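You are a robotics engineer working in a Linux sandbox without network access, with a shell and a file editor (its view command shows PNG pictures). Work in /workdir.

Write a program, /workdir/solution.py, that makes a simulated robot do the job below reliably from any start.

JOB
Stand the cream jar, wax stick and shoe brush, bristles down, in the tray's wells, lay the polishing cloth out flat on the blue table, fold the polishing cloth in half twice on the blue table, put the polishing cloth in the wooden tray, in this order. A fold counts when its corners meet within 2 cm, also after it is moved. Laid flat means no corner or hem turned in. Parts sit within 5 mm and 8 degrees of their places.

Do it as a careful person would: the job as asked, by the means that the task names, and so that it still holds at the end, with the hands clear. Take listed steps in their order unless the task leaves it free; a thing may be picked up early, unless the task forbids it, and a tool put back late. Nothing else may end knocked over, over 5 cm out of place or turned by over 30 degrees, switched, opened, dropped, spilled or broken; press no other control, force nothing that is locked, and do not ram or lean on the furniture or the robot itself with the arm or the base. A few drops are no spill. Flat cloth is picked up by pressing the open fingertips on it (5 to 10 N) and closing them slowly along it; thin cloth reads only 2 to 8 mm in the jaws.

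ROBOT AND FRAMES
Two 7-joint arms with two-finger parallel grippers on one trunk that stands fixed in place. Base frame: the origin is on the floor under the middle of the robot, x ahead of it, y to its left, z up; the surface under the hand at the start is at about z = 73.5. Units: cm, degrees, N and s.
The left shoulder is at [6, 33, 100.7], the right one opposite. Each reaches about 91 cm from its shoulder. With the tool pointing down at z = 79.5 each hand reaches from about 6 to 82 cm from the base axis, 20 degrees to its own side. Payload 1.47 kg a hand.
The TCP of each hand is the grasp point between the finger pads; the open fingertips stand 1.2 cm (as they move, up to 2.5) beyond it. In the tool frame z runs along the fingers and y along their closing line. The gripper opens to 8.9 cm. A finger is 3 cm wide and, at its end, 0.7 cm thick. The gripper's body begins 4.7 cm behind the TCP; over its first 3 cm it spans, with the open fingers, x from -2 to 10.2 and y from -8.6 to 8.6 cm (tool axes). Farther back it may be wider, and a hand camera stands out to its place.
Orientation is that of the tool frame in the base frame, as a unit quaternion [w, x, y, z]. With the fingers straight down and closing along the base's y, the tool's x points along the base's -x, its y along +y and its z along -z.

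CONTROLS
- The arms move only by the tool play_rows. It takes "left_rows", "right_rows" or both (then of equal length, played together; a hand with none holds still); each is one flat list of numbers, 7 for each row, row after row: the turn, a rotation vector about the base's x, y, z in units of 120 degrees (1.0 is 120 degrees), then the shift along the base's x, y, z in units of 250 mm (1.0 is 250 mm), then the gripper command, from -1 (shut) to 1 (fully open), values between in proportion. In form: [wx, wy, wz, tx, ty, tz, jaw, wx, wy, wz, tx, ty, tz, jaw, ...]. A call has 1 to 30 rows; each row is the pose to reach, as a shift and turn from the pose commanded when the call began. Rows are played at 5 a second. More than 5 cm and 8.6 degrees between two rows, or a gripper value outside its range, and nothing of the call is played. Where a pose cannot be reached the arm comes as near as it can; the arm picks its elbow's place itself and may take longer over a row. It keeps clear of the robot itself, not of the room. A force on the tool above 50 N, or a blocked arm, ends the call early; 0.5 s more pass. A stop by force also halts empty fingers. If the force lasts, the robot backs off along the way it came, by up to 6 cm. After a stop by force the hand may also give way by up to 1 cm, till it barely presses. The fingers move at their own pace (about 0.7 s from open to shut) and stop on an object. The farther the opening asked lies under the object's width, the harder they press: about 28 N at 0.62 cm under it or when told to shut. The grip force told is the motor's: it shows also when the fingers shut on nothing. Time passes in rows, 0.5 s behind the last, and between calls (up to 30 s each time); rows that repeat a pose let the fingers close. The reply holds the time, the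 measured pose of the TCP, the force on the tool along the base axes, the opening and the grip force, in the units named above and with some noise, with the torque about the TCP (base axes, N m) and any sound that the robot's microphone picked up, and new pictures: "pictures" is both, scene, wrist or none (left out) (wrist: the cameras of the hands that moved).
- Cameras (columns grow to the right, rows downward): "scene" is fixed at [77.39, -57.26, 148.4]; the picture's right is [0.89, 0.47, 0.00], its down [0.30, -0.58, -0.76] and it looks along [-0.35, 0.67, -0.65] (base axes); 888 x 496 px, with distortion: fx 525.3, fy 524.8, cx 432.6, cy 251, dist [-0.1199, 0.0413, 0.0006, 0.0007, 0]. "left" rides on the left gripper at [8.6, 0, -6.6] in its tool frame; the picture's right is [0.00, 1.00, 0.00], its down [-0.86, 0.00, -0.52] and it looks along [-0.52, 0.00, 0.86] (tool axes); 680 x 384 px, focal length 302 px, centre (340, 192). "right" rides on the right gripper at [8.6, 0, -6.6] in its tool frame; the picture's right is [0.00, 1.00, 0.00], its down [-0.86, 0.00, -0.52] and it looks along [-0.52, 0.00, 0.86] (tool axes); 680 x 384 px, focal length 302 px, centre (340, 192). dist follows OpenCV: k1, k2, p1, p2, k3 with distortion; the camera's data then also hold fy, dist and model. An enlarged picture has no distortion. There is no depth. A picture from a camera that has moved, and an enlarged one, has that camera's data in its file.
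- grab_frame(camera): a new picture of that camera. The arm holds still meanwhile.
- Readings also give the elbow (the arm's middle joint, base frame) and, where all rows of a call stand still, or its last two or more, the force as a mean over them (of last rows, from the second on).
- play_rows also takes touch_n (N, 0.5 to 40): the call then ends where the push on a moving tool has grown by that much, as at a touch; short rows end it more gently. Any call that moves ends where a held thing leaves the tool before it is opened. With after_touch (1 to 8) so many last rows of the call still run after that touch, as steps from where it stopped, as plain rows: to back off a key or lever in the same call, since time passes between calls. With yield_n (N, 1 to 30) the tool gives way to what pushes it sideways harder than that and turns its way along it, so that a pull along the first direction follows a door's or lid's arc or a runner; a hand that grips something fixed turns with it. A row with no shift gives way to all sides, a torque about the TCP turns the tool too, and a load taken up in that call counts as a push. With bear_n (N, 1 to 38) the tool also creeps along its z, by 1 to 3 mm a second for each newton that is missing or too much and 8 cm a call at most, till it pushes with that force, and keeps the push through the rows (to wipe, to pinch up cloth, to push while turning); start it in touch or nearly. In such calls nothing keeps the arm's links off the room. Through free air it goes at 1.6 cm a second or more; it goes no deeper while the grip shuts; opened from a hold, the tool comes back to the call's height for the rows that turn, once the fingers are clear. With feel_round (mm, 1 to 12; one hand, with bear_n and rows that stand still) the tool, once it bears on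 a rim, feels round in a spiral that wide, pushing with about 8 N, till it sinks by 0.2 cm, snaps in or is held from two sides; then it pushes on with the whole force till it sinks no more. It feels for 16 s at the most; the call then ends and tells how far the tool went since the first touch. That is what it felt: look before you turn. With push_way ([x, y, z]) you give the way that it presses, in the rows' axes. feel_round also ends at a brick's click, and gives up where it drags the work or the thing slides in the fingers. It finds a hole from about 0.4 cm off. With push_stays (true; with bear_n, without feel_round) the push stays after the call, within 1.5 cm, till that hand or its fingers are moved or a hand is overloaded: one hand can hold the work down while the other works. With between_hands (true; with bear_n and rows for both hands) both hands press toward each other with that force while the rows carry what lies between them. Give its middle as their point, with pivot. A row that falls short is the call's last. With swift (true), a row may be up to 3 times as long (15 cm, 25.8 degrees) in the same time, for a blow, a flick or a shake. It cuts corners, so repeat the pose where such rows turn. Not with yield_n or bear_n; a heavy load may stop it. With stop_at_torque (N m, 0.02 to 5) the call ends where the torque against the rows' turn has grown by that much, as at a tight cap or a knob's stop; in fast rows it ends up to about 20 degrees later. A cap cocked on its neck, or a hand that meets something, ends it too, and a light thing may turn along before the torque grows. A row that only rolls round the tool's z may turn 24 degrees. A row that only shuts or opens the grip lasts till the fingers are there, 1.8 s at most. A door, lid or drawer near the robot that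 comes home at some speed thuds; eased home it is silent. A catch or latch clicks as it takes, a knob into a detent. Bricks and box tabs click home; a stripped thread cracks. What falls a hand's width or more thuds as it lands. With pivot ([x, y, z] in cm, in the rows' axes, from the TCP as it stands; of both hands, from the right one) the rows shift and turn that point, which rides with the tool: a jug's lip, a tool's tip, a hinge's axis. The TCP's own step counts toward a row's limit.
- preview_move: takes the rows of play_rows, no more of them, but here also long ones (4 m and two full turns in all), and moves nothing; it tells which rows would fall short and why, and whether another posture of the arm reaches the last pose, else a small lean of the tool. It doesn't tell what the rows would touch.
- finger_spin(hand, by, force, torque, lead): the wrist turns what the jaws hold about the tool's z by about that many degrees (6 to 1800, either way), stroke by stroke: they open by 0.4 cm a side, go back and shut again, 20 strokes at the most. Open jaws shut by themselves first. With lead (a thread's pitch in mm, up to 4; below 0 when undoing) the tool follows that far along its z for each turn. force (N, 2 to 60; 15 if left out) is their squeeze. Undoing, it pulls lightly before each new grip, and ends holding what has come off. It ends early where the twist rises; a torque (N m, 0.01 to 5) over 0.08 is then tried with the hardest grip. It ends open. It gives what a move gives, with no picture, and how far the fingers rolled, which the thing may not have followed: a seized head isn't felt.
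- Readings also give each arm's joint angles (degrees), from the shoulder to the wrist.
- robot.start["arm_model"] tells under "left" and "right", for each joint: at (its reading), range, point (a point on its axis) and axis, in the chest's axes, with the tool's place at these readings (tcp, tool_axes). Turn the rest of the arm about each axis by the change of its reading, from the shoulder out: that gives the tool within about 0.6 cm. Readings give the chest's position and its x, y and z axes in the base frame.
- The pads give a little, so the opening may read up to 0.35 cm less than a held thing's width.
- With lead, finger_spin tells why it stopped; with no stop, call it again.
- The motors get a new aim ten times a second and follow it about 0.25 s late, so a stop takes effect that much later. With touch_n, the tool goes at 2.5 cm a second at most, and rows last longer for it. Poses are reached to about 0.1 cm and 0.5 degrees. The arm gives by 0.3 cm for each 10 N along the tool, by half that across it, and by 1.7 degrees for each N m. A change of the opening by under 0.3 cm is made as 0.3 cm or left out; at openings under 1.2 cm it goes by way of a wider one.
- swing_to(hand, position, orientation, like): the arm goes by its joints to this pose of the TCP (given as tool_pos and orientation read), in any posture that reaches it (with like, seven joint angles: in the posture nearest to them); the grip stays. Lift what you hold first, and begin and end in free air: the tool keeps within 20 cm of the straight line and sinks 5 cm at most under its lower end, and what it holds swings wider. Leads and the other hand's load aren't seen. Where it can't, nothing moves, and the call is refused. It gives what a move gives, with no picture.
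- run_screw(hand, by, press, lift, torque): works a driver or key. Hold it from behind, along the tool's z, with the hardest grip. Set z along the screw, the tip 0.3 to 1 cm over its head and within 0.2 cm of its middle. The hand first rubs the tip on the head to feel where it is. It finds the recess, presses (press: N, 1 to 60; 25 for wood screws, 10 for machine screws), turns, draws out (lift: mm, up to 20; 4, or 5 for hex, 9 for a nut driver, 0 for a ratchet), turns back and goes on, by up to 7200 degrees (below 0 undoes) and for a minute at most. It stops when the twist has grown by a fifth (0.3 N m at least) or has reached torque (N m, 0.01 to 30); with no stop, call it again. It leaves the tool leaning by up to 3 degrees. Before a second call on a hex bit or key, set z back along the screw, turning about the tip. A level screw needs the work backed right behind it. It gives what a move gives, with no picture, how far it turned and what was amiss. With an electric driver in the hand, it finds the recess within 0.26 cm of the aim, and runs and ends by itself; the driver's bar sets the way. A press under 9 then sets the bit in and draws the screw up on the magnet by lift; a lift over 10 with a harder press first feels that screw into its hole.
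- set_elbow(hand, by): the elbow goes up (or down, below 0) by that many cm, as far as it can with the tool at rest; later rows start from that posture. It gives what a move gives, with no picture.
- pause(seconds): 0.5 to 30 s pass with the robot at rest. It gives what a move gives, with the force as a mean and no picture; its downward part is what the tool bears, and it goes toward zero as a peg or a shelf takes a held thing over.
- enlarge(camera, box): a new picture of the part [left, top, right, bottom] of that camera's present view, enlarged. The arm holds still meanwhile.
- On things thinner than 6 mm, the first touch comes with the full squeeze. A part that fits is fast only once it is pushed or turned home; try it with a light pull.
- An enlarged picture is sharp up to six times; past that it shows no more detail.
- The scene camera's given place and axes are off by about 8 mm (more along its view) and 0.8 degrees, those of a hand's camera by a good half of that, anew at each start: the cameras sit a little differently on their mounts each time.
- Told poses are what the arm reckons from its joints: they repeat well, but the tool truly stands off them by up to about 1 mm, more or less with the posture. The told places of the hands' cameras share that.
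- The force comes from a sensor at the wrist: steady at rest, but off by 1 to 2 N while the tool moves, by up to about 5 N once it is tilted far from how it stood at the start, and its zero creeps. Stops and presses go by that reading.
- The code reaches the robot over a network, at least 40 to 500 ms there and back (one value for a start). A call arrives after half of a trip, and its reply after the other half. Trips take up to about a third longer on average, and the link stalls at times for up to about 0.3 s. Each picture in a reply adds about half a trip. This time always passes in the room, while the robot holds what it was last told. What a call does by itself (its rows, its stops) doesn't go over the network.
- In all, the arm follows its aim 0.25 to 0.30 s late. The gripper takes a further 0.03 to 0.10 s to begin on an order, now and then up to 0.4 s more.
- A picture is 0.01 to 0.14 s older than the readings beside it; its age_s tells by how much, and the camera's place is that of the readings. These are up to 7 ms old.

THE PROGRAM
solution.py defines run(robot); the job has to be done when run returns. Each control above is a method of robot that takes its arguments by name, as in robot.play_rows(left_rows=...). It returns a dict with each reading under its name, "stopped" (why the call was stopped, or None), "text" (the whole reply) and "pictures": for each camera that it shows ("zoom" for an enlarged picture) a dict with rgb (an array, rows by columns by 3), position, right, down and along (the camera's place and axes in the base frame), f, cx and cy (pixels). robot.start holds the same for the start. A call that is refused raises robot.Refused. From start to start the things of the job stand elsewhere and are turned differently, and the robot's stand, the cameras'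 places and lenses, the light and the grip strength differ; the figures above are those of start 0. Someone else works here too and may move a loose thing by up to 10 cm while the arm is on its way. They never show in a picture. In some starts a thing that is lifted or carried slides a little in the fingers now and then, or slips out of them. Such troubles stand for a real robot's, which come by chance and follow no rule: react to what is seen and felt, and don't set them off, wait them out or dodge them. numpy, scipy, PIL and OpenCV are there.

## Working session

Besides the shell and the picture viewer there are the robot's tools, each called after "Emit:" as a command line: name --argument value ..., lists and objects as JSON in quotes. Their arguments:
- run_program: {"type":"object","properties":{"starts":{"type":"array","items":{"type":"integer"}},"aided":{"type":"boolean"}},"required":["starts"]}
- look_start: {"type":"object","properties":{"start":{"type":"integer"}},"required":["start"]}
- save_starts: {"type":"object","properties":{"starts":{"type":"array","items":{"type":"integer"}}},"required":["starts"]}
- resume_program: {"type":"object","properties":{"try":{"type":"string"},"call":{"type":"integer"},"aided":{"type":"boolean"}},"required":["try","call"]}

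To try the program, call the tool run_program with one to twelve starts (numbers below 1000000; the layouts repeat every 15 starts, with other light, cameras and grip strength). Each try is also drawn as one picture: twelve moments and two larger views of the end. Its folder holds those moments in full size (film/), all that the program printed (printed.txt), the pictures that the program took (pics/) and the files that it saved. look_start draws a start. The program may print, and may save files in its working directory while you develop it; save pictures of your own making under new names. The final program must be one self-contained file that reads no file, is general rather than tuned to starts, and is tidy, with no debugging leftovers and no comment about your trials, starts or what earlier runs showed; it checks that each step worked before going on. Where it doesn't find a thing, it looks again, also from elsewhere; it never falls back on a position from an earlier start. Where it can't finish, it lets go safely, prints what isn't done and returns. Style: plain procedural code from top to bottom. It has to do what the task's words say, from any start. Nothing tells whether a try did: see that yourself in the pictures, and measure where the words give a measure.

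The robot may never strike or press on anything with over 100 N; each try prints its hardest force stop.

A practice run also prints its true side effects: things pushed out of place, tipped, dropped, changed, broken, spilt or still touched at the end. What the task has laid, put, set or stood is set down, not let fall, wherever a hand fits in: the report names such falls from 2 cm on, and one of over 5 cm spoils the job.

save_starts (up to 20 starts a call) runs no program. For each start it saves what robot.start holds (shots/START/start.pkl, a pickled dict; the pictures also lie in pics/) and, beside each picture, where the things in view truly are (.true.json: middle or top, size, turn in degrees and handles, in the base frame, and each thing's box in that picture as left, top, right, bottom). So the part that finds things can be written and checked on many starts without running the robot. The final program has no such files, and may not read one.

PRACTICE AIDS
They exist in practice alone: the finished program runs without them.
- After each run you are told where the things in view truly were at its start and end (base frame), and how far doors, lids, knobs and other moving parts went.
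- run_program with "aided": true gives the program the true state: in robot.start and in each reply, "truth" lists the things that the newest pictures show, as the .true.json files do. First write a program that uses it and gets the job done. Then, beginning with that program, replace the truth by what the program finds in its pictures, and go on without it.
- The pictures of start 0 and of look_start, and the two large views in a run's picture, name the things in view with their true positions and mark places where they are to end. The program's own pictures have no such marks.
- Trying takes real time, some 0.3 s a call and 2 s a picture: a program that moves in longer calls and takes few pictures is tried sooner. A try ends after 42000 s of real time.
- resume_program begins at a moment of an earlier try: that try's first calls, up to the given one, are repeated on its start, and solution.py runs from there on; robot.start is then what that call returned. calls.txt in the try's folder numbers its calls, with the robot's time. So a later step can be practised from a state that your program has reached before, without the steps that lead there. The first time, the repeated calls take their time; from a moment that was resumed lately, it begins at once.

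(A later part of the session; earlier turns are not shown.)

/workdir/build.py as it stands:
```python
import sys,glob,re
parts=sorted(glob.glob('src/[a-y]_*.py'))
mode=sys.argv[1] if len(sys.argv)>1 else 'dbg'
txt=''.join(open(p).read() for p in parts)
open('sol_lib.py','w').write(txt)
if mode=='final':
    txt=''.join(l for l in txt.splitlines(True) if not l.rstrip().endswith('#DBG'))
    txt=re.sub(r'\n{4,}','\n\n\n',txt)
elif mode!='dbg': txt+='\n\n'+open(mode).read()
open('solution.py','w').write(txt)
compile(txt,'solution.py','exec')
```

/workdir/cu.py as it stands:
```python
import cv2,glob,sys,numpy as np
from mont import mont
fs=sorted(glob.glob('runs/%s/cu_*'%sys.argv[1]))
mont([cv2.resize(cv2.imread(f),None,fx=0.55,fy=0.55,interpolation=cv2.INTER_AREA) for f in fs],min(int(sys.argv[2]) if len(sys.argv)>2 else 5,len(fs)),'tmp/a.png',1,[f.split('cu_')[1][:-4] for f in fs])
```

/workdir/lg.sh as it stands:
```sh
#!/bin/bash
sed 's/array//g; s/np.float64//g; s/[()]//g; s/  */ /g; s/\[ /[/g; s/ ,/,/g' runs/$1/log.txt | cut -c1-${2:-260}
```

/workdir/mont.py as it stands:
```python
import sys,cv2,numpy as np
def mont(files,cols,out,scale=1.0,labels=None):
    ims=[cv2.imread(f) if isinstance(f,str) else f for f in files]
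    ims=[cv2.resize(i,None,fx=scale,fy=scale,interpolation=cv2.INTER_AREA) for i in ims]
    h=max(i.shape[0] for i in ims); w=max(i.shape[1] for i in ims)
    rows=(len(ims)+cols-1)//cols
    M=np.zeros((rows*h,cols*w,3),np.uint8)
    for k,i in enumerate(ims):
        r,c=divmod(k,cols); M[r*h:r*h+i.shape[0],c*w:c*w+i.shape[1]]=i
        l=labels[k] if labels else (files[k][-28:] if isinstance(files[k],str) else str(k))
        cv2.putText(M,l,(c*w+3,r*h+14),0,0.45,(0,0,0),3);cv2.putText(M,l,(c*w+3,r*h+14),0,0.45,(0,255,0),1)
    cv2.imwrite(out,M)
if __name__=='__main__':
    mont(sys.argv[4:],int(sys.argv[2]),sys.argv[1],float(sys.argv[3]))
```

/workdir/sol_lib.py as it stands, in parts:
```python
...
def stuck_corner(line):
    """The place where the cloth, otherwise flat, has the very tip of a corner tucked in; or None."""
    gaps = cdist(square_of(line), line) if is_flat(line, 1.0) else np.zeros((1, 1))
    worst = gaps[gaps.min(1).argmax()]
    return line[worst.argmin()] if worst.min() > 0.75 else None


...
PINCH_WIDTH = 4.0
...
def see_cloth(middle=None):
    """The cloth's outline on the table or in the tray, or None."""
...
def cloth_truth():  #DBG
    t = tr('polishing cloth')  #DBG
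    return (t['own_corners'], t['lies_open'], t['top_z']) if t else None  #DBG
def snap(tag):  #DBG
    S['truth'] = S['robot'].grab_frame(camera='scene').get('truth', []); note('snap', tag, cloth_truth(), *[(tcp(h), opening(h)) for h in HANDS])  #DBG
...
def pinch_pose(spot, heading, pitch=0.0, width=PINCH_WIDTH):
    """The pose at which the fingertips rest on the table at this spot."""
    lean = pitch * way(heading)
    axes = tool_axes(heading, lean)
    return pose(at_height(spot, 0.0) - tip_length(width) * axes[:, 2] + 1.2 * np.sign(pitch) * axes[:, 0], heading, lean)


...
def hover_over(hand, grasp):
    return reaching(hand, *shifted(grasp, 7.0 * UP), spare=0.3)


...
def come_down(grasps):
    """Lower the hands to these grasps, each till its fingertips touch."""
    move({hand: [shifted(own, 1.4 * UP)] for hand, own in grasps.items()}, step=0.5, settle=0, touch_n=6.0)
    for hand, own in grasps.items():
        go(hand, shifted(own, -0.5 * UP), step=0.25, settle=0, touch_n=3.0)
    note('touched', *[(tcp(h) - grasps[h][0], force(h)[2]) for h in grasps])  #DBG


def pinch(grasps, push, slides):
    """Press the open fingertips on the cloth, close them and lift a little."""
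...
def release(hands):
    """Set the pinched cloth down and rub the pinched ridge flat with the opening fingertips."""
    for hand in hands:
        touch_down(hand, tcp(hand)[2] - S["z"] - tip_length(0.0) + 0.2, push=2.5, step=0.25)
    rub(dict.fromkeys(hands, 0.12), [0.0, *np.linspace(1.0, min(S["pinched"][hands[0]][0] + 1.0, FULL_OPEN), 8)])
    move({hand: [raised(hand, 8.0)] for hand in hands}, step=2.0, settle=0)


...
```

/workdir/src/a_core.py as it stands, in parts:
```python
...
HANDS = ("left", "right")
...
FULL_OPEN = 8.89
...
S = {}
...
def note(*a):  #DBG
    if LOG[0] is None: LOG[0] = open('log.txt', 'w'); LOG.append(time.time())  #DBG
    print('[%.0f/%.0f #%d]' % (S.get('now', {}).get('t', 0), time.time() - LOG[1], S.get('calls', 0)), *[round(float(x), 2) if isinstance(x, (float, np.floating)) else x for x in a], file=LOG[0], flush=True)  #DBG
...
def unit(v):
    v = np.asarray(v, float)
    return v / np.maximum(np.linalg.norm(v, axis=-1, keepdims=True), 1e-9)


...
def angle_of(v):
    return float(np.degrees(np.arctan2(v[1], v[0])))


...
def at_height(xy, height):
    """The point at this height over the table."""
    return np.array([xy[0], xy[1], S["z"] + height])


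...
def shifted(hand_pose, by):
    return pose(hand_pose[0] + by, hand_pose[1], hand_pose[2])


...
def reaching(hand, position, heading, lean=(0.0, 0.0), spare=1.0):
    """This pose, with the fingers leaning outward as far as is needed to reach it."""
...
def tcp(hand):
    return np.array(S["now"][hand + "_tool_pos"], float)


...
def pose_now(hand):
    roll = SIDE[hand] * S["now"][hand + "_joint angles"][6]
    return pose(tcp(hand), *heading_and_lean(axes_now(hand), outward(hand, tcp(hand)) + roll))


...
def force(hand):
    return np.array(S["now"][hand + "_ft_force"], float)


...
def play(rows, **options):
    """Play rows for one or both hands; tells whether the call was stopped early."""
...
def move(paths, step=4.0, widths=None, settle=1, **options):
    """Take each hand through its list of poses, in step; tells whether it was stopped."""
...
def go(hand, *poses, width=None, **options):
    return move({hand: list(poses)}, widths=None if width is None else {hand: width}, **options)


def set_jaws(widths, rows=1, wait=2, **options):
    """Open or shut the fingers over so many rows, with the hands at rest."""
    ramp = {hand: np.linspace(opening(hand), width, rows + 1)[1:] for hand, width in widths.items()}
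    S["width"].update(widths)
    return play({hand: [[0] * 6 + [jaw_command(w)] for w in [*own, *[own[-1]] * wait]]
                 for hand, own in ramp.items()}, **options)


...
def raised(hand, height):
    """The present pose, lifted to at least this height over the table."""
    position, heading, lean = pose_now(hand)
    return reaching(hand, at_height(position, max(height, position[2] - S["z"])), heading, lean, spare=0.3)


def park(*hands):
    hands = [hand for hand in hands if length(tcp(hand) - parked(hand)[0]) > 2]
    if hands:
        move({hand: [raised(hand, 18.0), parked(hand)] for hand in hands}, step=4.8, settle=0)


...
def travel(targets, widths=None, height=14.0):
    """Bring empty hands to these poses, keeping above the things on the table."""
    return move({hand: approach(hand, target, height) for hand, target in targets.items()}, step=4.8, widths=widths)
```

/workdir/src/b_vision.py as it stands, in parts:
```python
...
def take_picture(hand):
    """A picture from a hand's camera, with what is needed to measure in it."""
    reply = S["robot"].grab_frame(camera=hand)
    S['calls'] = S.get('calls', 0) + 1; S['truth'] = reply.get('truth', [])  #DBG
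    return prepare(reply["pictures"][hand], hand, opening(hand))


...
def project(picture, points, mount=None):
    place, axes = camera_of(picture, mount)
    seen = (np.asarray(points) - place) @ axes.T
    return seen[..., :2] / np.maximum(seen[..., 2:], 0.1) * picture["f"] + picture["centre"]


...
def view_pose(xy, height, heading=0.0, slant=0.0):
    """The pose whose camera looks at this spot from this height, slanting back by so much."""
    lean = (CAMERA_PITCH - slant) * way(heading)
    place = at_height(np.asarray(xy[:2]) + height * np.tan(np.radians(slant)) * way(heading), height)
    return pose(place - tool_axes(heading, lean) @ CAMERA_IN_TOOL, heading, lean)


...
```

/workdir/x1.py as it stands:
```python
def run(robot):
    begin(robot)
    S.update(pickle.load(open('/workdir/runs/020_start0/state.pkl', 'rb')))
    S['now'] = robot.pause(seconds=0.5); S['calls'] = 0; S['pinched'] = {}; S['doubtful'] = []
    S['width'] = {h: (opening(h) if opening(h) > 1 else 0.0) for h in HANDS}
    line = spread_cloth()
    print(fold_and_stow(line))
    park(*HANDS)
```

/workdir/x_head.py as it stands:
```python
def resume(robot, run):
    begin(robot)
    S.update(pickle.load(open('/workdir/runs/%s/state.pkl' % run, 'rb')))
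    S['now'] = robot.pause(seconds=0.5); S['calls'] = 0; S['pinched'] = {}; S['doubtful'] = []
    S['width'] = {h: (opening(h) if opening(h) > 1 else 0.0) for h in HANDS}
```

```bash
cd /workdir && ls runs/053_start0; ./lg.sh 053_start0 200 | grep -v "near edge\|touched\|arms" | cut -c1-200
```

```text
calls.txt
d003_wipe.pkl
d014_spread.pkl
d032_wipe.pkl
d043_spread.pkl
d061_flat.pkl
d076_see.pkl
d086_see.pkl
d096_far.pkl
d104_see.pkl
d115_see.pkl
d126_hang.pkl
d136_see.pkl
film.png
log.txt
printed.txt
solution.py
[484/0 #3] LOOK [[37.4, 3.8, 73.6], [65.4, 2.9, 73.6], [67.5, -25.0, 73.6], [38.5, -25.7, 73.6]], 0.98, 74.5
[484/0 #3] flat? 1.0 859.52 [29.91 29.92 29.43 29.13] 0.78 1.11 [0.76 0.27 0.44 1.18]
[488/4 #5] bare 0.0
[503/45 #10] wiped [-2.1 -2.3 4.7] [-2.7 -0.4 18.3]
[508/52 #14] LOOK [[39.5, 4.8, 73.6], [65.8, 3.6, 73.6], [68.6, -22.9, 73.6], [39.3, -24.7, 73.6]], 0.92, 74.9
[508/52 #14] choices 22.9, [[41., 1.], 5, [41., -21.], 4], 38.0
[512/54 #16] bare 0.0
[522/72 #20] closed 0.39, 2.6, 7.3 0.27, 6.2, 8.5
[524/78 #21] lifted 'left', 0.23, 28.1 'right', 0.27, 6.4
[524/78 #21] LAY 38.0, 0.0, 33.0 ['left', 'right']
[531/105 #24] taut 21.53 0.23 0.27
[547/148 #32] LOOK [[38.2, 3.6, 73.6], [66.5, 2.5, 73.6], [67.3, -25.6, 73.6], [38.2, -25.7, 73.6]], 0.97, 74.6
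[547/148 #32] flat? 1.0 852.74 [29.69 29.58 29.48 29.17] 0.63 0.88 [0.52 0.46 0.39 0.94]
[552/152 #34] bare 0.0
[567/192 #39] wiped [-2.1 -2.3 4.6] [-2.7 -0.4 18.1]
[572/198 #43] LOOK [[39.5, 4.1, 73.6], [63.9, 1.4, 73.6], [68.0, -24.8, 73.6], [38.8, -24.8, 73.6]], 0.88, 75.3
[572/198 #43] choices 23.7, [[42., -23.], 90, [65., -23.], 96], 38.0
[572/199 #43] preview left hand would fall short: row 5, 6 row 5: the arm would meet the other arm; short by 2.6 cm and 0.0 degrees; another posture of the arm reaches the
[572/200 #43] preview left hand would fall short: row 5, 6 row 5: the arm would meet the other arm; short by 2.6 cm and 0.0 degrees; another posture of the arm reaches the
[576/202 #45] bare 0.0
[586/223 #49] closed 0.23, 27.9, 7.1 0.43, 3.1, 8.8
[588/229 #50] lifted 'left', 0.23, 27.8 'right', 0.23, 28.3
[588/229 #50] LAY 38.0, 0.0, 33.0 ['left', 'right']
[595/262 #53] taut 21.43 0.23 0.23
[611/312 #61] LOOK [[37.9, 3.7, 73.6], [66.3, 2.4, 73.6], [67.3, -25.7, 73.6], [38.3, -25.6, 73.6]], 0.97, 74.6
[611/312 #61] flat? 1.0 853.86 [29.49 29.5 29.3 29.13] 0.54 0.67 [0.47 0.3 0.34 0.74]
[611/312 #61] flat? 0.0 853.86 [29.49 29.5 29.3 29.13] 0.54 0.67 [0.47 0.3 0.34 0.74]
[615/315 #63] bare 0.0
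[636/364 #67] closed 0.23, 27.9, 6.0 0.39, 3.3, 5.3
[638/370 #68] lifted 'left', 0.23, 28.3 'right', 0.23, 27.9
[642/390 #69] snap carried [[34.2, -17.1, 77.4], [60.2, -27.9, 78.4], [60.6, -30.7, 77.5], [34.6, -17.4, 77.1]], 0.12, 91.9 [36.79, -16.96, 92.95], 0.23 [59.16, -27.34, 92.95], 0.23
[642/390 #69] 'DIST', [28.2, 3.0, 29.2, 0.6, 29.7, 27.7]
[648/415 #70] snap carried [[37.2, -10.0, 73.6], [63.3, -21.1, 74.1], [64.3, -23.2, 73.7], [37.3, -11.0, 74.1]], 0.5, 76.4 [45.3, 1.47, 76.73], 0.23 [67.26, -9.21, 76.96], 0.23
[648/415 #70] 'DIST', [28.4, 2.4, 29.6, 1.1, 30.1, 27.9]
[657/427 #76] LOOK [[37.2, -10.0, 73.6], [63.3, -21.1, 74.1], [64.3, -23.2, 73.7], [37.3, -11.0, 74.0]], 0.51, 74.9
[657/427 #76] folded? 1 15.03 30.61 442.08 'DIST', [28.4, 2.4, 29.6, 1.1, 30.1, 27.9]
[657/427 #76] at edge? [39.71 -4.46] [67.61 -17.03] -24.26 34.14 -10.96
[663/431 #79] bare 0.0
[675/452 #82] slid [0.6 -1. 4.2]
[680/458 #86] LOOK [[32.6, -9.7, 73.1], [60.5, -9.0, 74.1], [62.2, -10.6, 73.7], [33.1, -10.5, 73.8]], 0.5, 74.8
[680/458 #86] folded? 1 15.1 30.59 444.04 'DIST', [27.9, 2.4, 29.1, 1.2, 29.6, 27.4]
[680/458 #86] folded? 2 15.1 30.59 444.04 'DIST', [27.9, 2.4, 29.1, 1.2, 29.6, 27.4]
[680/458 #86] at edge? [32.01 -3.25] [62.6 -3.25] 0.0 34.18 -10.96
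[685/461 #88] bare 0.0
[698/491 #92] closed 0.31, [-0.9, 0.4, 3.3] 0.23, [-1.6, 0.7, 4. ]
[700/499 #93] lifted 0.27, [0., 0.5, -0.1] 0.23, [-0.3, 0.3, 0.2]
[704/514 #94] snap carried [[38.1, -8.7, 85.8], [53.8, -9.0, 74.1], [55.5, -10.4, 73.7], [38.2, -10.5, 87.2]], 0.31, 87.5 [38.11, 2.44, 88.51], 0.27 [38.26, -8.96, 88.43], 0.23
[704/514 #94] 'DIST', [19.6, 2.2, 21.9, 2.3, 21.3, 20.4]
[704/517 #96] far end 55.7 -3.25 [[38.1, -8.7, 85.8], [53.8, -9.0, 74.1], [55.5, -10.4, 73.7], [38.2, -10.5, 87.2]], 0.31, 87.5
[710/544 #97] snap carried [[53.0, -8.6, 74.8], [53.8, -9.0, 73.9], [55.5, -10.5, 73.7], [53.5, -10.5, 76.0]], 0.26, 76.2 [54.07, 2.51, 77.06], 0.31 [54.03, -8.93, 77.2 ], 0.23
[710/544 #97] 'DIST', [1.3, 2.3, 3.0, 2.3, 3.3, 2.6]
[722/560 #102] unwind left [107.3, -14.6, -59.1, 121.2, -45.6, 52.3, 71.4] [24.9, -9.3, -8.3, 123.9, -16.1, 36.5, 27.1]
[724/562 #102] unwind right [-105.7, 47.7, 133.2, 141.2, -60.1, 58.3, 57.2] [22.3, -9.1, -5.7, 124.0, -15.8, 36.4, 26.8]
[728/566 #104] LOOK [[54.1, -9.7, 74.4], [53.7, -9.0, 73.8], [55.4, -10.6, 73.6], [55.0, -10.6, 74.4]], 0.26, 75.0
[728/566 #104] folded? 1 15.04 15.5 226.13 'DIST', [1.0, 2.3, 0.9, 1.3, 1.8, 2.1]
[728/566 #104] folded? 2 15.04 15.5 226.13 'DIST', [1.0, 2.3, 0.9, 1.3, 1.8, 2.1]
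[737/571 #107] bare 0.0
[752/622 #111] slid [1.3 0.1 5.9]
[758/630 #115] LOOK [[33.1, 3.6, 74.2], [33.6, 2.9, 73.7], [32.1, 4.3, 72.9], [32.3, 4.5, 73.9]], 0.27, 75.0
[758/630 #115] folded? 2 15.2 15.3 223.45 'DIST', [1.0, 2.2, 1.0, 1.2, 1.8, 2.1]
[758/630 #115] folded? 2 15.2 15.3 223.45 'DIST', [1.0, 2.2, 1.0, 1.2, 1.8, 2.1]
[758/630 #115] at edge? [31.8 -3. ] [47.1 -3. ] 0.02 34.17 -10.96
[763/633 #117] bare 0.0
[775/673 #121] closed 0.35, [-1.3, -0.3, 4.7] 0.47, [-2.1, 1.4, 4.7]
[777/684 #122] lifted 0.35, [0.2, 0.3, -0.2] 0.43, [-0.8, 0.6, -0.1]
[781/706 #123] snap carried [[44.2, 3.6, 95.7], [41.4, -7.2, 86.8], [44.1, 4.4, 95.7], [44.2, 4.6, 95.5]], 0.09, 96.5 [44.17, 2.7, 96.95], 0.35 [44.15, -8.72, 96.95], 0.43
[781/706 #123] 'DIST', [14.3, 14.9, 0.3, 1.0, 0.8, 14.9]
[785/729 #124] snap carried [[57.9, 26.5, 95.7], [55.9, 16.2, 86.7], [57.8, 27.3, 95.7], [57.9, 27.4, 95.5]], 0.08, 96.6 [57.9, 25.6, 96.93], 0.35 [57.73, 14.15, 96.92], 0.43
[785/729 #124] 'DIST', [13.8, 14.4, 0.2, 0.9, 0.8, 14.4]
[785/732 #126] tray [52.15 19.82 0.08] 0.53
[791/763 #127] snap carried [[43.4, 26.4, 77.0], [48.2, 19.1, 74.2], [43.3, 27.3, 76.9], [43.4, 27.4, 76.7]], 0.23, 77.9 [43., 25.55, 78.08], 0.35 [43.01, 14.1, 78.01], 0.43
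[791/763 #127] 'DIST', [9.2, 9.9, 0.2, 1.0, 0.9, 9.9]
[800/780 #131] unwind left [95.6, -11.2, -49.0, 121.9, -41.2, 49.8, 68.5] [24.9, -9.3, -8.3, 123.9, -16.1, 36.5, 27.1]
[803/782 #133] LOOK [[42.5, 26.6, 74.8], [48.2, 19.1, 74.2], [42.1, 27.2, 74.2], [42.4, 27.3, 74.7]], 0.25, 76.0
[806/784 #134] unwind right [89.6, 1.3, -41.8, 113.3, -29.8, 47.9, 64.6] [22.3, -9.1, -5.7, 124.0, -15.8, 36.4, 26.8]
[808/786 #136] LOOK [[42.5, 26.6, 74.8], [48.2, 19.1, 74.2], [42.1, 27.2, 74.2], [42.4, 27.3, 74.7]], 0.25, 76.0
[808/786 #136] tray [52.15 19.89 -0. ] 0.81
[808/786 #136] folded? 2 15.08 15.41 219.36 'DIST', [9.4, 10.1, 0.6, 0.7, 0.9, 10.1]
[808/786 #136] folded? 2 15.08 15.41 219.36 'DIST', [9.4, 10.1, 0.6, 0.7, 0.9, 10.1]
[808/786 #136] folded? 2 15.08 15.41 219.36 'DIST', [9.4, 10.1, 0.6, 0.7, 0.9, 10.1]
```

```bash
cd /workdir && cat x_head.py - > x1.py <<'EOF'
def closeup(hand, xy, tag):
    travel({hand: reaching(hand, *view_pose(xy, 14.0, 0.0, 10.0))}, {hand: FULL_OPEN})
    p = take_picture(hand)
    c = project(p, at_height(xy, 0.2))
    r = S['robot'].enlarge(camera=hand, box=[int(c[0]-90), int(c[1]-70), int(c[0]+90), int(c[1]+70)])
    cv2.imwrite('cu_%03d_%s.png' % (S['calls'], tag), r['pictures']['zoom']['rgb'][:, :, ::-1])
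    snap(tag)
def run(robot):
    resume(robot, '020_start0')
    line = see_cloth(); corner = stuck_corner(line); out = unit(corner - line.mean(0))
    for n, inside in ((5.0, 1.0), (10.0, 1.0)):
        grasps = {'left': pinch_pose(corner - inside * out, angle_of(out), width=0.0), 'right': pinch_pose(corner - 20 * out, angle_of(out) - 90)}
        travel({h: hover_over(h, g) for h, g in grasps.items()}, {'left': 0.0, 'right': PINCH_WIDTH}, height=10.0)
        pinch({'right': grasps['right']}, 0.42, [0.0])
        come_down({'left': grasps['left']})
        set_jaws({'left': 0.0}, wait=8, bear_n=n, push_stays=True)
        for k in range(3):
            go('right', shifted(pose_now('right'), np.append(-2.0 * out, 0)), step=0.3)
            note('F', force('left'), force('right')); snap('p')
        go('left', raised('left', 8.0))
        go('right', shifted(pose_now('right'), np.append(3.0 * out, 0)), step=1)
        release(['right']); park('right'); snap('r')
        closeup('left', np.array(cloth_truth()[0][1][:2]), 'n%.0f' % n)
        line = see_cloth(); corner = line[np.argmax(line @ out)]
EOF
python3 build.py x1.py
```

```text
(no output)
```

Emit:
resume_program --try "020_start0" --call 237 --aided true

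```text
start 0: the program ran to its end; ended at 591 s after 60 calls; force stops 0; side effects: none; picture: runs/054_start0/film.png
truly, at the start (base frame, cm): shoe brush middle [71.0, 24.0, 75.2], turned -90.0 degrees; cream jar middle [75.2, 15.1, 75.5], turned -47.0 degrees; wax stick middle [76.1, 22.1, 76.4], turned -179.0 degrees; polishing cloth middle [77.2, -7.7, 75.4], its own corners [[71.5, 2.2, 73.6], [76.1, -6.4, 73.6], [88.1, -13.0, 70.6], [70.2, -8.4, 73.8]], 25% lying open; blue table top [59.0, 0.5, 73.5], turned 0.0 degrees; wooden tray top [48.5, 20.0, 74.1], turned -90.0 degrees; guide plate middle [29.0, 59.5, 75.3], turned -90.0 degrees; top plate middle [37.2, 59.5, 75.8], turned -90.0 degrees; rib rest middle [29.0, 59.5, 74.1], turned -90.0 degrees; die base middle [46.5, 59.5, 78.6], turned -90.0 degrees; medium punch middle [33.2, 44.0, 76.5], turned -90.0 degrees; medium punch middle [37.6, 44.0, 76.5], turned -90.0 degrees; large punch middle [42.0, 44.0, 76.5], turned -90.0 degrees; small punch middle [35.4, 40.0, 76.5], turned -90.0 degrees; medium punch middle [46.4, 44.0, 76.5], turned -90.0 degrees; small punch middle [39.8, 40.0, 76.5], turned -90.0 degrees
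truly, at the end (base frame, cm): shoe brush middle [61.9, 24.8, 75.8], turned -91.0 degrees; cream jar middle [61.7, 16.7, 76.1], turned -136.0 degrees; wax stick middle [61.7, 12.0, 77.0], turned 92.0 degrees; polishing cloth middle [46.4, -16.4, 73.9], its own corners [[31.7, -3.4, 71.0], [57.4, -4.8, 73.6], [62.5, -29.0, 73.6], [35.0, -29.6, 73.6]], 84% lying open; blue table top [59.0, 0.5, 73.5], turned 0.0 degrees; wooden tray top [48.5, 19.9, 74.1], turned -90.0 degrees; ninth strap end middle [58.6, -38.8, 82.3], turned to 125.0 degrees (shut 0.0, open 125.0); first strap end middle [62.2, -38.3, 82.2], turned to 125.0 degrees (shut 0.0, open 125.0); second strap end middle [64.5, -38.3, 82.2], turned to 125.0 degrees (shut 0.0, open 125.0); eighth strap end middle [58.6, -45.2, 82.3], turned to 125.0 degrees (shut 0.0, open 125.0); third strap end middle [67.0, -38.7, 82.2], turned to 125.0 degrees (shut 0.0, open 125.0); seventh strap end middle [62.9, -45.6, 82.2], turned to 125.0 degrees (shut 0.0, open 125.0); moulded upper middle [61.2, -42.1, 78.1], turned 0.0 degrees; fourth strap end middle [68.9, -41.2, 82.2], turned to 125.0 degrees (shut 0.0, open 125.0); wooden tray middle [52.0, 19.9, 74.8], turned -90.0 degrees; sixth strap end middle [65.4, -45.2, 82.2], turned to 125.0 degrees (shut 0.0, open 125.0)
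truly, parts that move: eighth strap end turns from 0 (shut) to 125 (open) degrees: 125 at the start, 125 to 125 on the way, 125 at the end; seventh strap end turns from 0 (shut) to 125 (open) degrees: 125 at the start, 125 to 125 on the way, 125 at the end; sixth strap end turns from 0 (shut) to 125 (open) degrees: 125 at the start, 125 to 125 on the way, 125 at the end; window handle turns from 0 (shut) to 90 (open) degrees: 0 at the start, 0 to 0 on the way, 0 at the end; ninth strap end turns from 0 (shut) to 125 (open) degrees: 125 at the start, 125 to 125 on the way, 125 at the end; first strap end turns from 0 (shut) to 125 (open) degrees: 125 at the start, 125 to 125 on the way, 125 at the end; second strap end turns from 0 (shut) to 125 (open) degrees: 125 at the start, 125 to 125 on the way, 125 at the end; third strap end turns from 0 (shut) to 125 (open) degrees: 125 at the start, 125 to 125 on the way, 125 at the end
```

```bash
cd /workdir && ./lg.sh 054_start0 170 | grep -v "near edge\|touched\|arms"; python3 cu.py 054_start0 4
```

```text
[483/0 #3] LOOK [[37.4, 3.8, 73.6], [65.4, 2.9, 73.6], [67.5, -25.0, 73.6], [38.5, -25.7, 73.6]], 0.98, 74.5
[483/0 #3] flat? 1.0 860.26 [29.46 29.46 29.12 29.17] 0.67 0.94 [0.3 0.14 0.44 1.01]
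[501/44 #7] closed 0.2, 28.4, 6.2
[503/53 #8] lifted 'right', 0.2, 28.0
[513/122 #12] F [-0.1 0.1 4.4] [0.1 1.1 -0.3]
[513/124 #12] snap p [[37.7, 3.4, 73.6], [63.5, 1.5, 73.5], [67.5, -24.5, 73.6], [38.7, -25.0, 73.6]], 0.85, 75.9 [65.27, 2.5, 76.18], 0.0 [50.68, -12.61, 77.23], 0.2
[515/140 #13] F [-1.3 -0.5 3.8] [-0.5 0.4 -0.3]
[515/142 #13] snap p [[38.3, 3.0, 73.6], [56.9, -5.3, 73.6], [67.2, -23.4, 73.6], [38.0, -25.7, 73.6]], 0.67, 76.6 [65.16, 2.46, 76.01], 0.0 [49.23, -14.1, 77.21], 0.2
[518/159 #14] F [-2.1 -0.1 5.4] [-0.4 0.4 -0.5]
[518/161 #14] snap p [[38.2, 2.4, 73.6], [56.9, -5.3, 73.6], [66.6, -23.6, 73.6], [37.4, -26.8, 73.6]], 0.7, 76.4 [65.16, 2.46, 76.01], 0.0 [47.89, -15.47, 77.21], 0.2
[532/218 #20] snap r [[37.3, 2.3, 73.6], [57.5, -4.9, 73.6], [66.4, -24.6, 73.6], [37.4, -26.8, 73.6]], 0.74, 76.4 [65.21, 2.6, 81.26], 0.0 [36.1, -51.91, 105.56], 5.03
[535/222 #22] snap n5 [[37.3, 2.3, 73.6], [57.5, -4.9, 73.6], [66.4, -24.6, 73.6], [37.4, -26.8, 73.6]], 0.74, 76.4 [54.32, -4.95, 78.21], 8.89 [36.08, -51.83, 105.53], 5
[540/227 #25] LOOK [[37.3, 2.3, 73.6], [57.5, -4.9, 73.6], [66.4, -24.6, 73.6], [37.4, -26.8, 73.6]], 0.74, 76.4
[553/253 #29] closed 0.2, 28.1, 7.8
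[554/259 #30] lifted 'right', 0.2, 28.7
[564/313 #34] F [-1.4 2. 10.2] [-0.4 0.6 -0.2]
[564/315 #34] snap p [[34.4, 0.1, 73.6], [57.4, -4.9, 73.5], [65.2, -26.0, 73.6], [37.3, -27.0, 73.6]], 0.77, 76.3 [57.1, -4.6, 76.18], 0.0 [42.48, -19.69, 77.12], 0.2
[567/327 #35] F [-1.3 1.7 9.9] [-0.5 0.4 -0.2]
[567/329 #35] snap p [[32.5, -1.5, 73.5], [57.4, -4.9, 73.5], [63.8, -27.5, 73.6], [36.0, -28.4, 73.6]], 0.83, 76.1 [57.1, -4.6, 76.18], 0.0 [41.12, -21.06, 77.17], 0.2
[570/342 #36] F [-1.3 1.7 10. ] [-0.3 0.3 0. ]
[570/344 #36] snap p [[31.7, -3.4, 71.0], [57.4, -4.9, 73.5], [62.5, -28.8, 73.6], [34.6, -29.8, 73.6]], 0.85, 76.1 [57.1, -4.61, 76.18], 0.0 [39.73, -22.54, 77.22], 0.2
[583/393 #42] snap r [[31.7, -3.4, 71.0], [57.4, -4.8, 73.6], [62.5, -29.0, 73.6], [35.0, -29.6, 73.6]], 0.84, 75.7 [56.97, -4.53, 80.77], 0.0 [36.09, -51.86, 105.45], 5.
[586/397 #44] snap n10 [[31.7, -3.4, 71.0], [57.4, -4.8, 73.6], [62.5, -29.0, 73.6], [35.0, -29.6, 73.6]], 0.84, 75.7 [54.18, -4.82, 78.2 ], 8.89 [36.08, -51.86, 105.46],
[591/401 #47] LOOK [[31.7, -3.4, 71.0], [57.4, -4.8, 73.6], [62.5, -29.0, 73.6], [35.0, -29.6, 73.6]], 0.84, 75.7
```

View /workdir/tmp/a.png

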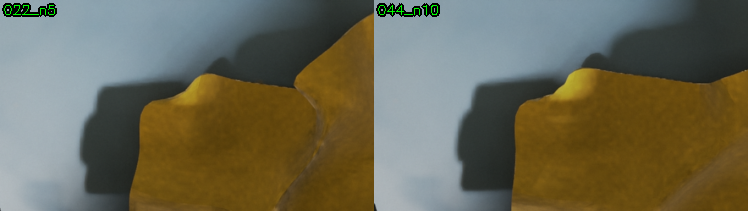

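```bash
cd /workdir && cat > xl4.py <<'EOF'
def closeup(hand, xy, tag):
    travel({hand: reaching(hand, *view_pose(xy, 14.0, 0.0, 10.0))}, {hand: FULL_OPEN})
    p = take_picture(hand)
    c = project(p, at_height(xy, 0.2))
    r = S['robot'].enlarge(camera=hand, box=[int(c[0]-90), int(c[1]-70), int(c[0]+90), int(c[1]+70)])
    cv2.imwrite('cu_%03d_%s.png' % (S['calls'], tag), r['pictures']['zoom']['rgb'][:, :, ::-1])
    snap(tag)
def tipshot(hand, tag):
    c = np.array([339.5, 191.5]) + np.array([0, 302 * np.tan(np.arctan2(7.0, 8.4) - np.radians(31)) * 1.0])
    r = S['robot'].enlarge(camera=hand, box=[int(c[0]-150), int(c[1]-140), int(c[0]+150), int(c[1]+50)])
    im = (255 * (r['pictures']['zoom']['rgb'][:, :, ::-1] / 255.) ** 0.6).astype(np.uint8)
    cv2.imwrite('cu_%03d_%s.png' % (S['calls'], tag), im)
def wipe(corner, out, inside, n, turn=0.0, pin=25.0):
    grasps = {'left': pinch_pose(corner - inside * out, angle_of(out) + turn, width=0.0), 'right': pinch_pose(corner - 18 * out, angle_of(out) - 135, width=0.0)}
    travel({h: hover_over(h, g) for h, g in grasps.items()}, {'left': 0.0, 'right': 3.0}, height=10.0)
    come_down(grasps)
    set_jaws({'right': 3.0}, wait=8, bear_n=pin, push_stays=True)
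    set_jaws({'left': 0.0}, wait=6, bear_n=n)
    for k in range(4):
        tipshot('left', 'k%d' % k)
        go('left', shifted(pose_now('left'), np.append(1.8 * out, 0)), step=0.3, bear_n=n)
        note('F', force('left'), force('right')); snap('p')
    move({own: [raised(own, 8.0)] for own in HANDS}, step=2.0, settle=0); park('right'); snap('r')
    closeup('left', np.array(cloth_truth()[0][1][:2]), 'n%.0f' % n)
EOF
cat x_head.py xl4.py - > x1.py <<'EOF'
def run(robot):
    resume(robot, '020_start0')
    line = see_cloth(); corner = stuck_corner(line); out = unit(corner - line.mean(0))
    wipe(corner, out, 4.0, 9.0)
EOF
python3 build.py x1.py
```

```text
(no output)
```

Emit:
resume_program --try "020_start0" --call 237 --aided true

```text
start 0: the program ran to its end; ended at 520 s after 29 calls; force stops 0; side effects: none; picture: runs/055_start0/film.png
truly, at the start (base frame, cm): shoe brush middle [71.0, 24.0, 75.2], turned -90.0 degrees; cream jar middle [75.2, 15.1, 75.5], turned -47.0 degrees; wax stick middle [76.1, 22.1, 76.4], turned -179.0 degrees; polishing cloth middle [77.2, -7.7, 75.4], its own corners [[71.5, 2.2, 73.6], [76.1, -6.4, 73.6], [88.1, -13.0, 70.6], [70.2, -8.4, 73.8]], 25% lying open; blue table top [59.0, 0.5, 73.5], turned 0.0 degrees; wooden tray top [48.5, 20.0, 74.1], turned -90.0 degrees; guide plate middle [29.0, 59.5, 75.3], turned -90.0 degrees; top plate middle [37.2, 59.5, 75.8], turned -90.0 degrees; rib rest middle [29.0, 59.5, 74.1], turned -90.0 degrees; die base middle [46.5, 59.5, 78.6], turned -90.0 degrees; medium punch middle [33.2, 44.0, 76.5], turned -90.0 degrees; medium punch middle [37.6, 44.0, 76.5], turned -90.0 degrees; large punch middle [42.0, 44.0, 76.5], turned -90.0 degrees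; small punch middle [35.4, 40.0, 76.5], turned -90.0 degrees; medium punch middle [46.4, 44.0, 76.5], turned -90.0 degrees; small punch middle [39.8, 40.0, 76.5], turned -90.0 degrees
truly, at the end (base frame, cm): shoe brush middle [61.9, 24.8, 75.8], turned -91.0 degrees; cream jar middle [61.7, 16.7, 76.1], turned -136.0 degrees; wax stick middle [61.7, 12.0, 77.0], turned 92.0 degrees; polishing cloth middle [56.6, -6.9, 73.7], its own corners [[41.7, 6.5, 73.6], [70.1, 7.4, 73.6], [71.6, -20.1, 73.6], [42.3, -22.2, 73.6]], 95% lying open; blue table top [59.0, 0.5, 73.5], turned 0.0 degrees; wooden tray top [48.5, 19.9, 74.1], turned -90.0 degrees; wooden tray middle [52.0, 19.9, 74.8], turned -90.0 degrees; punch rack middle [42.0, 42.0, 74.6], turned -90.0 degrees
truly, parts that move: ninth strap end turns from 0 (shut) to 125 (open) degrees: 125 at the start, 125 to 125 on the way, 125 at the end; first strap end turns from 0 (shut) to 125 (open) degrees: 125 at the start, 125 to 125 on the way, 125 at the end; second strap end turns from 0 (shut) to 125 (open) degrees: 125 at the start, 125 to 125 on the way, 125 at the end; eighth strap end turns from 0 (shut) to 125 (open) degrees: 125 at the start, 125 to 125 on the way, 125 at the end; third strap end turns from 0 (shut) to 125 (open) degrees: 125 at the start, 125 to 125 on the way, 125 at the end; seventh strap end turns from 0 (shut) to 125 (open) degrees: 125 at the start, 125 to 125 on the way, 125 at the end; fourth strap end turns from 0 (shut) to 125 (open) degrees: 125 at the start, 125 to 125 on the way, 125 at the end; sixth strap end turns from 0 (shut) to 125 (open) degrees: 125 at the start, 125 to 125 on the way, 125 at the end
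```

```bash
cd /workdir && ./lg.sh 055_start0 170 | grep -v "near edge\|touched\|arms"; python3 cu.py 055_start0 3
```

```text
[483/0 #3] LOOK [[37.4, 3.8, 73.6], [65.4, 2.9, 73.6], [67.5, -25.0, 73.6], [38.5, -25.7, 73.6]], 0.98, 74.5
[483/0 #3] flat? 1.0 859.95 [29.49 29.45 29.11 29.16] 0.69 0.93 [0.28 0.22 0.43 1.01]
[503/48 #10] F [-2. -2. 8.8] [-5.4 -2.5 24.5]
[503/50 #10] snap p [[38.4, 4.2, 73.6], [66.6, 3.7, 73.6], [68.1, -24.5, 73.6], [38.6, -25.2, 73.7]], 0.99, 74.3 [64.55, 1.23, 76.15], 0.0 [53.85, -9.51, 76.08], 3.12
[505/63 #11] F [-3.5 -3.8 9.5] [-3.8 -0.3 24.3]
[505/64 #11] snap p [[39.6, 4.9, 73.6], [67.7, 4.7, 74.3], [68.9, -23.2, 73.6], [39.2, -24.6, 73.7]], 0.97, 75.3 [65.72, 2.33, 76.15], 0.0 [53.96, -9.42, 76.08], 3.12
[508/80 #12] F [-4.4 -5.8 8.7] [-1.4 1.2 23.3]
[508/82 #12] snap p [[40.6, 5.3, 73.6], [68.4, 5.4, 74.6], [69.5, -22.1, 73.6], [39.8, -24.1, 73.7]], 0.94, 75.5 [66.79, 3.41, 76.16], 0.0 [54.13, -9.22, 76.04], 3.16
[510/97 #13] F [-6.5 -6.7 9.3] [0.5 2. 23.8]
[510/98 #13] snap p [[41.3, 5.5, 73.6], [69.2, 6.0, 73.6], [69.8, -21.6, 73.6], [40.1, -23.8, 73.7]], 0.92, 75.1 [67.98, 4.55, 76.16], 0.0 [54.23, -9.15, 76.02], 3.16
[512/104 #14] !! stopped in row 3 right hand: the held thing left the tool; the commanded pose is now the measured one
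[516/108 #15] snap r [[41.7, 6.5, 73.6], [70.1, 7.4, 73.6], [71.6, -20.1, 73.6], [42.3, -22.2, 73.6]], 0.95, 74.6 [68.24, 5.5, 80.64], 0.0 [35.9, -52.04, 105.53], 3.0
[519/113 #17] snap n9 [[41.7, 6.5, 73.6], [70.1, 7.4, 73.6], [71.6, -20.1, 73.6], [42.3, -22.2, 73.6]], 0.95, 74.6 [66.88, 7.42, 78.13], 8.89 [35.98, -52.03, 105.44], 3.0
```

View /workdir/tmp/a.png

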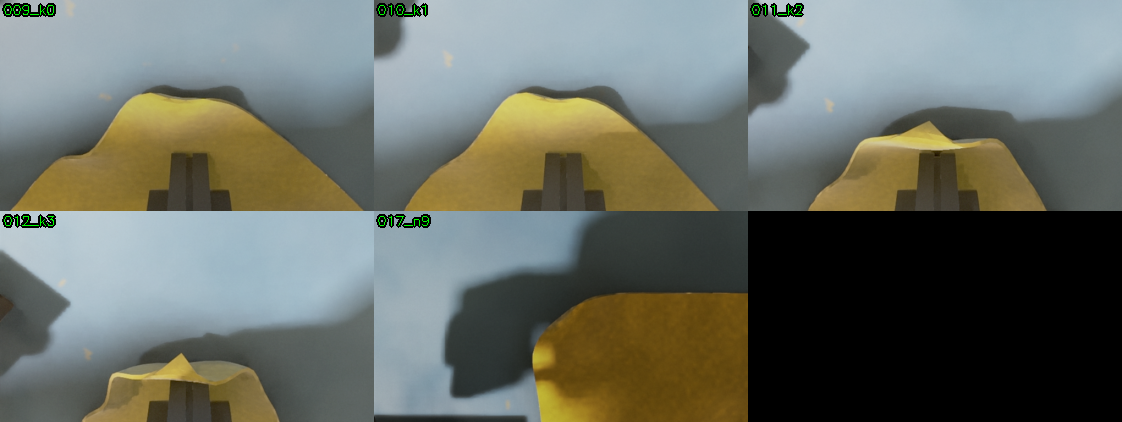

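```bash
cd /workdir && sed -i 's/for k in range(4):/for k in range(6):/' xl4.py && cat x_head.py xl4.py - > x1.py <<'EOF'
def run(robot):
    resume(robot, '020_start0')
    line = see_cloth(); corner = stuck_corner(line); out = unit(corner - line.mean(0))
    wipe(corner, out, 3.7, 5.5)
EOF
python3 build.py x1.py
```

```text
(no output)
```

Emit:
resume_program --try "020_start0" --call 237 --aided true

```text
start 0: the program ran to its end; ended at 526 s after 35 calls; force stops 0; side effects: none; picture: runs/056_start0/film.png
truly, at the start (base frame, cm): shoe brush middle [71.0, 24.0, 75.2], turned -90.0 degrees; cream jar middle [75.2, 15.1, 75.5], turned -47.0 degrees; wax stick middle [76.1, 22.1, 76.4], turned -179.0 degrees; polishing cloth middle [77.2, -7.7, 75.4], its own corners [[71.5, 2.2, 73.6], [76.1, -6.4, 73.6], [88.1, -13.0, 70.6], [70.2, -8.4, 73.8]], 25% lying open; blue table top [59.0, 0.5, 73.5], turned 0.0 degrees; wooden tray top [48.5, 20.0, 74.1], turned -90.0 degrees; guide plate middle [29.0, 59.5, 75.3], turned -90.0 degrees; top plate middle [37.2, 59.5, 75.8], turned -90.0 degrees; rib rest middle [29.0, 59.5, 74.1], turned -90.0 degrees; die base middle [46.5, 59.5, 78.6], turned -90.0 degrees; medium punch middle [33.2, 44.0, 76.5], turned -90.0 degrees; medium punch middle [37.6, 44.0, 76.5], turned -90.0 degrees; large punch middle [42.0, 44.0, 76.5], turned -90.0 degrees; small punch middle [35.4, 40.0, 76.5], turned -90.0 degrees; medium punch middle [46.4, 44.0, 76.5], turned -90.0 degrees; small punch middle [39.8, 40.0, 76.5], turned -90.0 degrees
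truly, at the end (base frame, cm): cream jar middle [61.7, 16.7, 76.1], turned -136.0 degrees; wax stick middle [61.7, 12.0, 77.0], turned 92.0 degrees; polishing cloth middle [59.2, -3.9, 73.7], its own corners [[44.8, 9.2, 73.6], [72.7, 10.2, 73.6], [73.6, -17.0, 73.6], [44.5, -18.8, 73.6]], 92% lying open; blue table top [59.0, 0.5, 73.5], turned 0.0 degrees; wooden tray top [48.5, 19.9, 74.1], turned -90.0 degrees; wooden tray middle [52.0, 19.9, 74.8], turned -90.0 degrees; punch rack middle [42.0, 42.0, 74.6], turned -90.0 degrees
truly, parts that move: ninth strap end turns from 0 (shut) to 125 (open) degrees: 125 at the start, 125 to 125 on the way, 125 at the end; first strap end turns from 0 (shut) to 125 (open) degrees: 125 at the start, 125 to 125 on the way, 125 at the end; second strap end turns from 0 (shut) to 125 (open) degrees: 125 at the start, 125 to 125 on the way, 125 at the end; eighth strap end turns from 0 (shut) to 125 (open) degrees: 125 at the start, 125 to 125 on the way, 125 at the end; third strap end turns from 0 (shut) to 125 (open) degrees: 125 at the start, 125 to 125 on the way, 125 at the end; seventh strap end turns from 0 (shut) to 125 (open) degrees: 125 at the start, 125 to 125 on the way, 125 at the end; fourth strap end turns from 0 (shut) to 125 (open) degrees: 125 at the start, 125 to 125 on the way, 125 at the end; sixth strap end turns from 0 (shut) to 125 (open) degrees: 125 at the start, 125 to 125 on the way, 125 at the end
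```

```bash
cd /workdir && ./lg.sh 056_start0 120 | grep " F \|snap [rn]"; python3 cu.py 056_start0 4
```

```text
[502/51 #10] F [-1.8 -0.6 5.8] [-5.4 -2.5 24.7]
[505/66 #11] F [-1.8 -3. 4.9] [-3.8 -1.1 23.5]
[508/83 #12] F [-2.6 -3.3 5.1] [-3. 0.1 23.9]
[510/98 #13] F [-6.4 -6.6 6.2] [0.4 2.8 23.7]
[514/115 #14] F [-10.2 -11. 6.7] [4.9 6.5 23.5]
[516/135 #15] F [-14.7 -15.6 6. ] [8.7 11. 24.6]
[522/149 #17] snap r [[44.8, 9.2, 73.6], [72.7, 10.2, 73.6], [73.6, -17.0, 73.6], [44.5, -18.8, 73.6]], 0.92, 74.6 [70.9
[526/153 #19] snap n6 [[44.8, 9.2, 73.6], [72.7, 10.2, 73.6], [73.6, -17.0, 73.6], [44.5, -18.8, 73.6]], 0.92, 74.6 [69.
```

View /workdir/tmp/a.png

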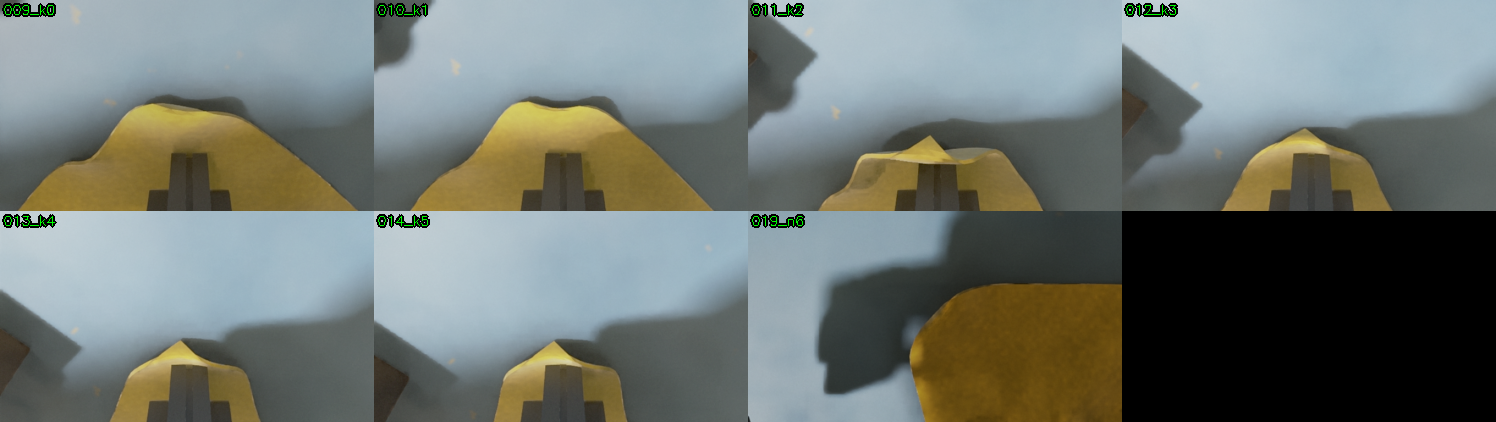

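```bash
cd /workdir && python3 - <<'EOF'
t=open('xl4.py').read()
a=t.index("    for k in range(6):"); b=t.index("    move({own: [raised")
t=t[:a]+'''    go('left', shifted(pose_now('left'), np.append(7.0 * out, 0)), step=0.4)
    note('F', force('left'), force('right')); tipshot('left', 'k')
    for k in range(3):
        play({'left': [[0, 0, 0, 0, 0, z / 25, -1] for z in np.linspace(0, 0.15, 10)]})
        note('F', force('left'), force('right'), tcp('left')); snap('p'); tipshot('left', 'k')
'''+t[b:]
open('xl4.py','w').write(t)
EOF
cat x_head.py xl4.py - > x1.py <<'EOF'
def run(robot):
    resume(robot, '020_start0')
    line = see_cloth(); corner = stuck_corner(line); out = unit(corner - line.mean(0))
    wipe(corner, out, 3.7, 5.5)
EOF
python3 build.py x1.py
```

```text
(no output)
```

Emit:
resume_program --try "020_start0" --call 237 --aided true

```text
start 0: the program ran to its end; ended at 525 s after 28 calls; force stops 0; side effects: none; picture: runs/057_start0/film.png
truly, at the start (base frame, cm): shoe brush middle [71.0, 24.0, 75.2], turned -90.0 degrees; cream jar middle [75.2, 15.1, 75.5], turned -47.0 degrees; wax stick middle [76.1, 22.1, 76.4], turned -179.0 degrees; polishing cloth middle [77.2, -7.7, 75.4], its own corners [[71.5, 2.2, 73.6], [76.1, -6.4, 73.6], [88.1, -13.0, 70.6], [70.2, -8.4, 73.8]], 25% lying open; blue table top [59.0, 0.5, 73.5], turned 0.0 degrees; wooden tray top [48.5, 20.0, 74.1], turned -90.0 degrees; guide plate middle [29.0, 59.5, 75.3], turned -90.0 degrees; top plate middle [37.2, 59.5, 75.8], turned -90.0 degrees; rib rest middle [29.0, 59.5, 74.1], turned -90.0 degrees; die base middle [46.5, 59.5, 78.6], turned -90.0 degrees; medium punch middle [33.2, 44.0, 76.5], turned -90.0 degrees; medium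 punch middle [37.6, 44.0, 76.5], turned -90.0 degrees; large punch middle [42.0, 44.0, 76.5], turned -90.0 degrees; small punch middle [35.4, 40.0, 76.5], turned -90.0 degrees; medium punch middle [46.4, 44.0, 76.5], turned -90.0 degrees; small punch middle [39.8, 40.0, 76.5], turned -90.0 degrees
truly, at the end (base frame, cm): shoe brush middle [61.9, 24.8, 75.8], turned -91.0 degrees; cream jar middle [61.7, 16.7, 76.1], turned -136.0 degrees; wax stick middle [61.7, 12.0, 77.0], turned 92.0 degrees; polishing cloth middle [56.8, -6.7, 73.7], its own corners [[41.9, 6.6, 73.6], [70.2, 7.6, 73.6], [71.9, -19.9, 73.6], [42.6, -22.1, 73.6]], 97% lying open; blue table top [59.0, 0.5, 73.5], turned 0.0 degrees; wooden tray top [48.5, 19.9, 74.1], turned -90.0 degrees; wooden tray middle [52.0, 19.9, 74.8], turned -90.0 degrees; punch rack middle [42.0, 42.0, 74.6], turned -90.0 degrees
truly, parts that move: ninth strap end turns from 0 (shut) to 125 (open) degrees: 125 at the start, 125 to 125 on the way, 125 at the end; first strap end turns from 0 (shut) to 125 (open) degrees: 125 at the start, 125 to 125 on the way, 125 at the end; second strap end turns from 0 (shut) to 125 (open) degrees: 125 at the start, 125 to 125 on the way, 125 at the end; eighth strap end turns from 0 (shut) to 125 (open) degrees: 125 at the start, 125 to 125 on the way, 125 at the end; third strap end turns from 0 (shut) to 125 (open) degrees: 125 at the start, 125 to 125 on the way, 125 at the end; seventh strap end turns from 0 (shut) to 125 (open) degrees: 125 at the start, 125 to 125 on the way, 125 at the end; fourth strap end turns from 0 (shut) to 125 (open) degrees: 125 at the start, 125 to 125 on the way, 125 at the end; sixth strap end turns from 0 (shut) to 125 (open) degrees: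 125 at the start, 125 to 125 on the way, 125 at the end
```

```bash
cd /workdir && ./lg.sh 057_start0 120 | grep " F \|snap [rnp]\|!!"; python3 cu.py 057_start0 5
```

```text
[504/62 #10] F [-5.6 -6.5 5.3] [0.1 1.6 23.9]
[508/80 #11] F [-5.6 -6.5 4.3] [0.2 2.1 24. ] [67.96 4.74 76.18]
[508/83 #11] snap p [[41.1, 5.4, 73.6], [69.3, 6.6, 73.6], [69.9, -21.4, 73.6], [40.2, -23.9, 73.7]], 0.91, 75.0 [67.96,
[511/101 #12] F [-5.7 -6.1 3.3] [0.2 1.9 23.9] [67.96 4.76 76.18]
[511/103 #12] snap p [[41.2, 5.4, 73.6], [69.3, 6.6, 73.6], [69.9, -21.4, 73.6], [40.3, -23.8, 73.7]], 0.91, 75.0 [67.96
[514/123 #13] F [-5. -5.3 0.8] [1. 2.5 24.4] [67.92 4.88 76.18]
[514/125 #13] snap p [[41.2, 5.5, 73.6], [69.3, 6.7, 73.6], [69.9, -21.3, 73.6], [40.3, -23.8, 73.7]], 0.91, 75.1 [67.92
[516/131 #14] !! stopped in row 3 right hand: the held thing left the tool; the commanded pose is now the measured one
[521/136 #15] snap r [[41.9, 6.6, 73.6], [70.2, 7.6, 73.6], [71.9, -19.9, 73.6], [42.6, -22.1, 73.6]], 0.97, 74.6 [68.29
[524/141 #17] snap n6 [[41.9, 6.6, 73.6], [70.2, 7.6, 73.6], [71.9, -19.9, 73.6], [42.6, -22.1, 73.6]], 0.97, 74.6 [67.,
```

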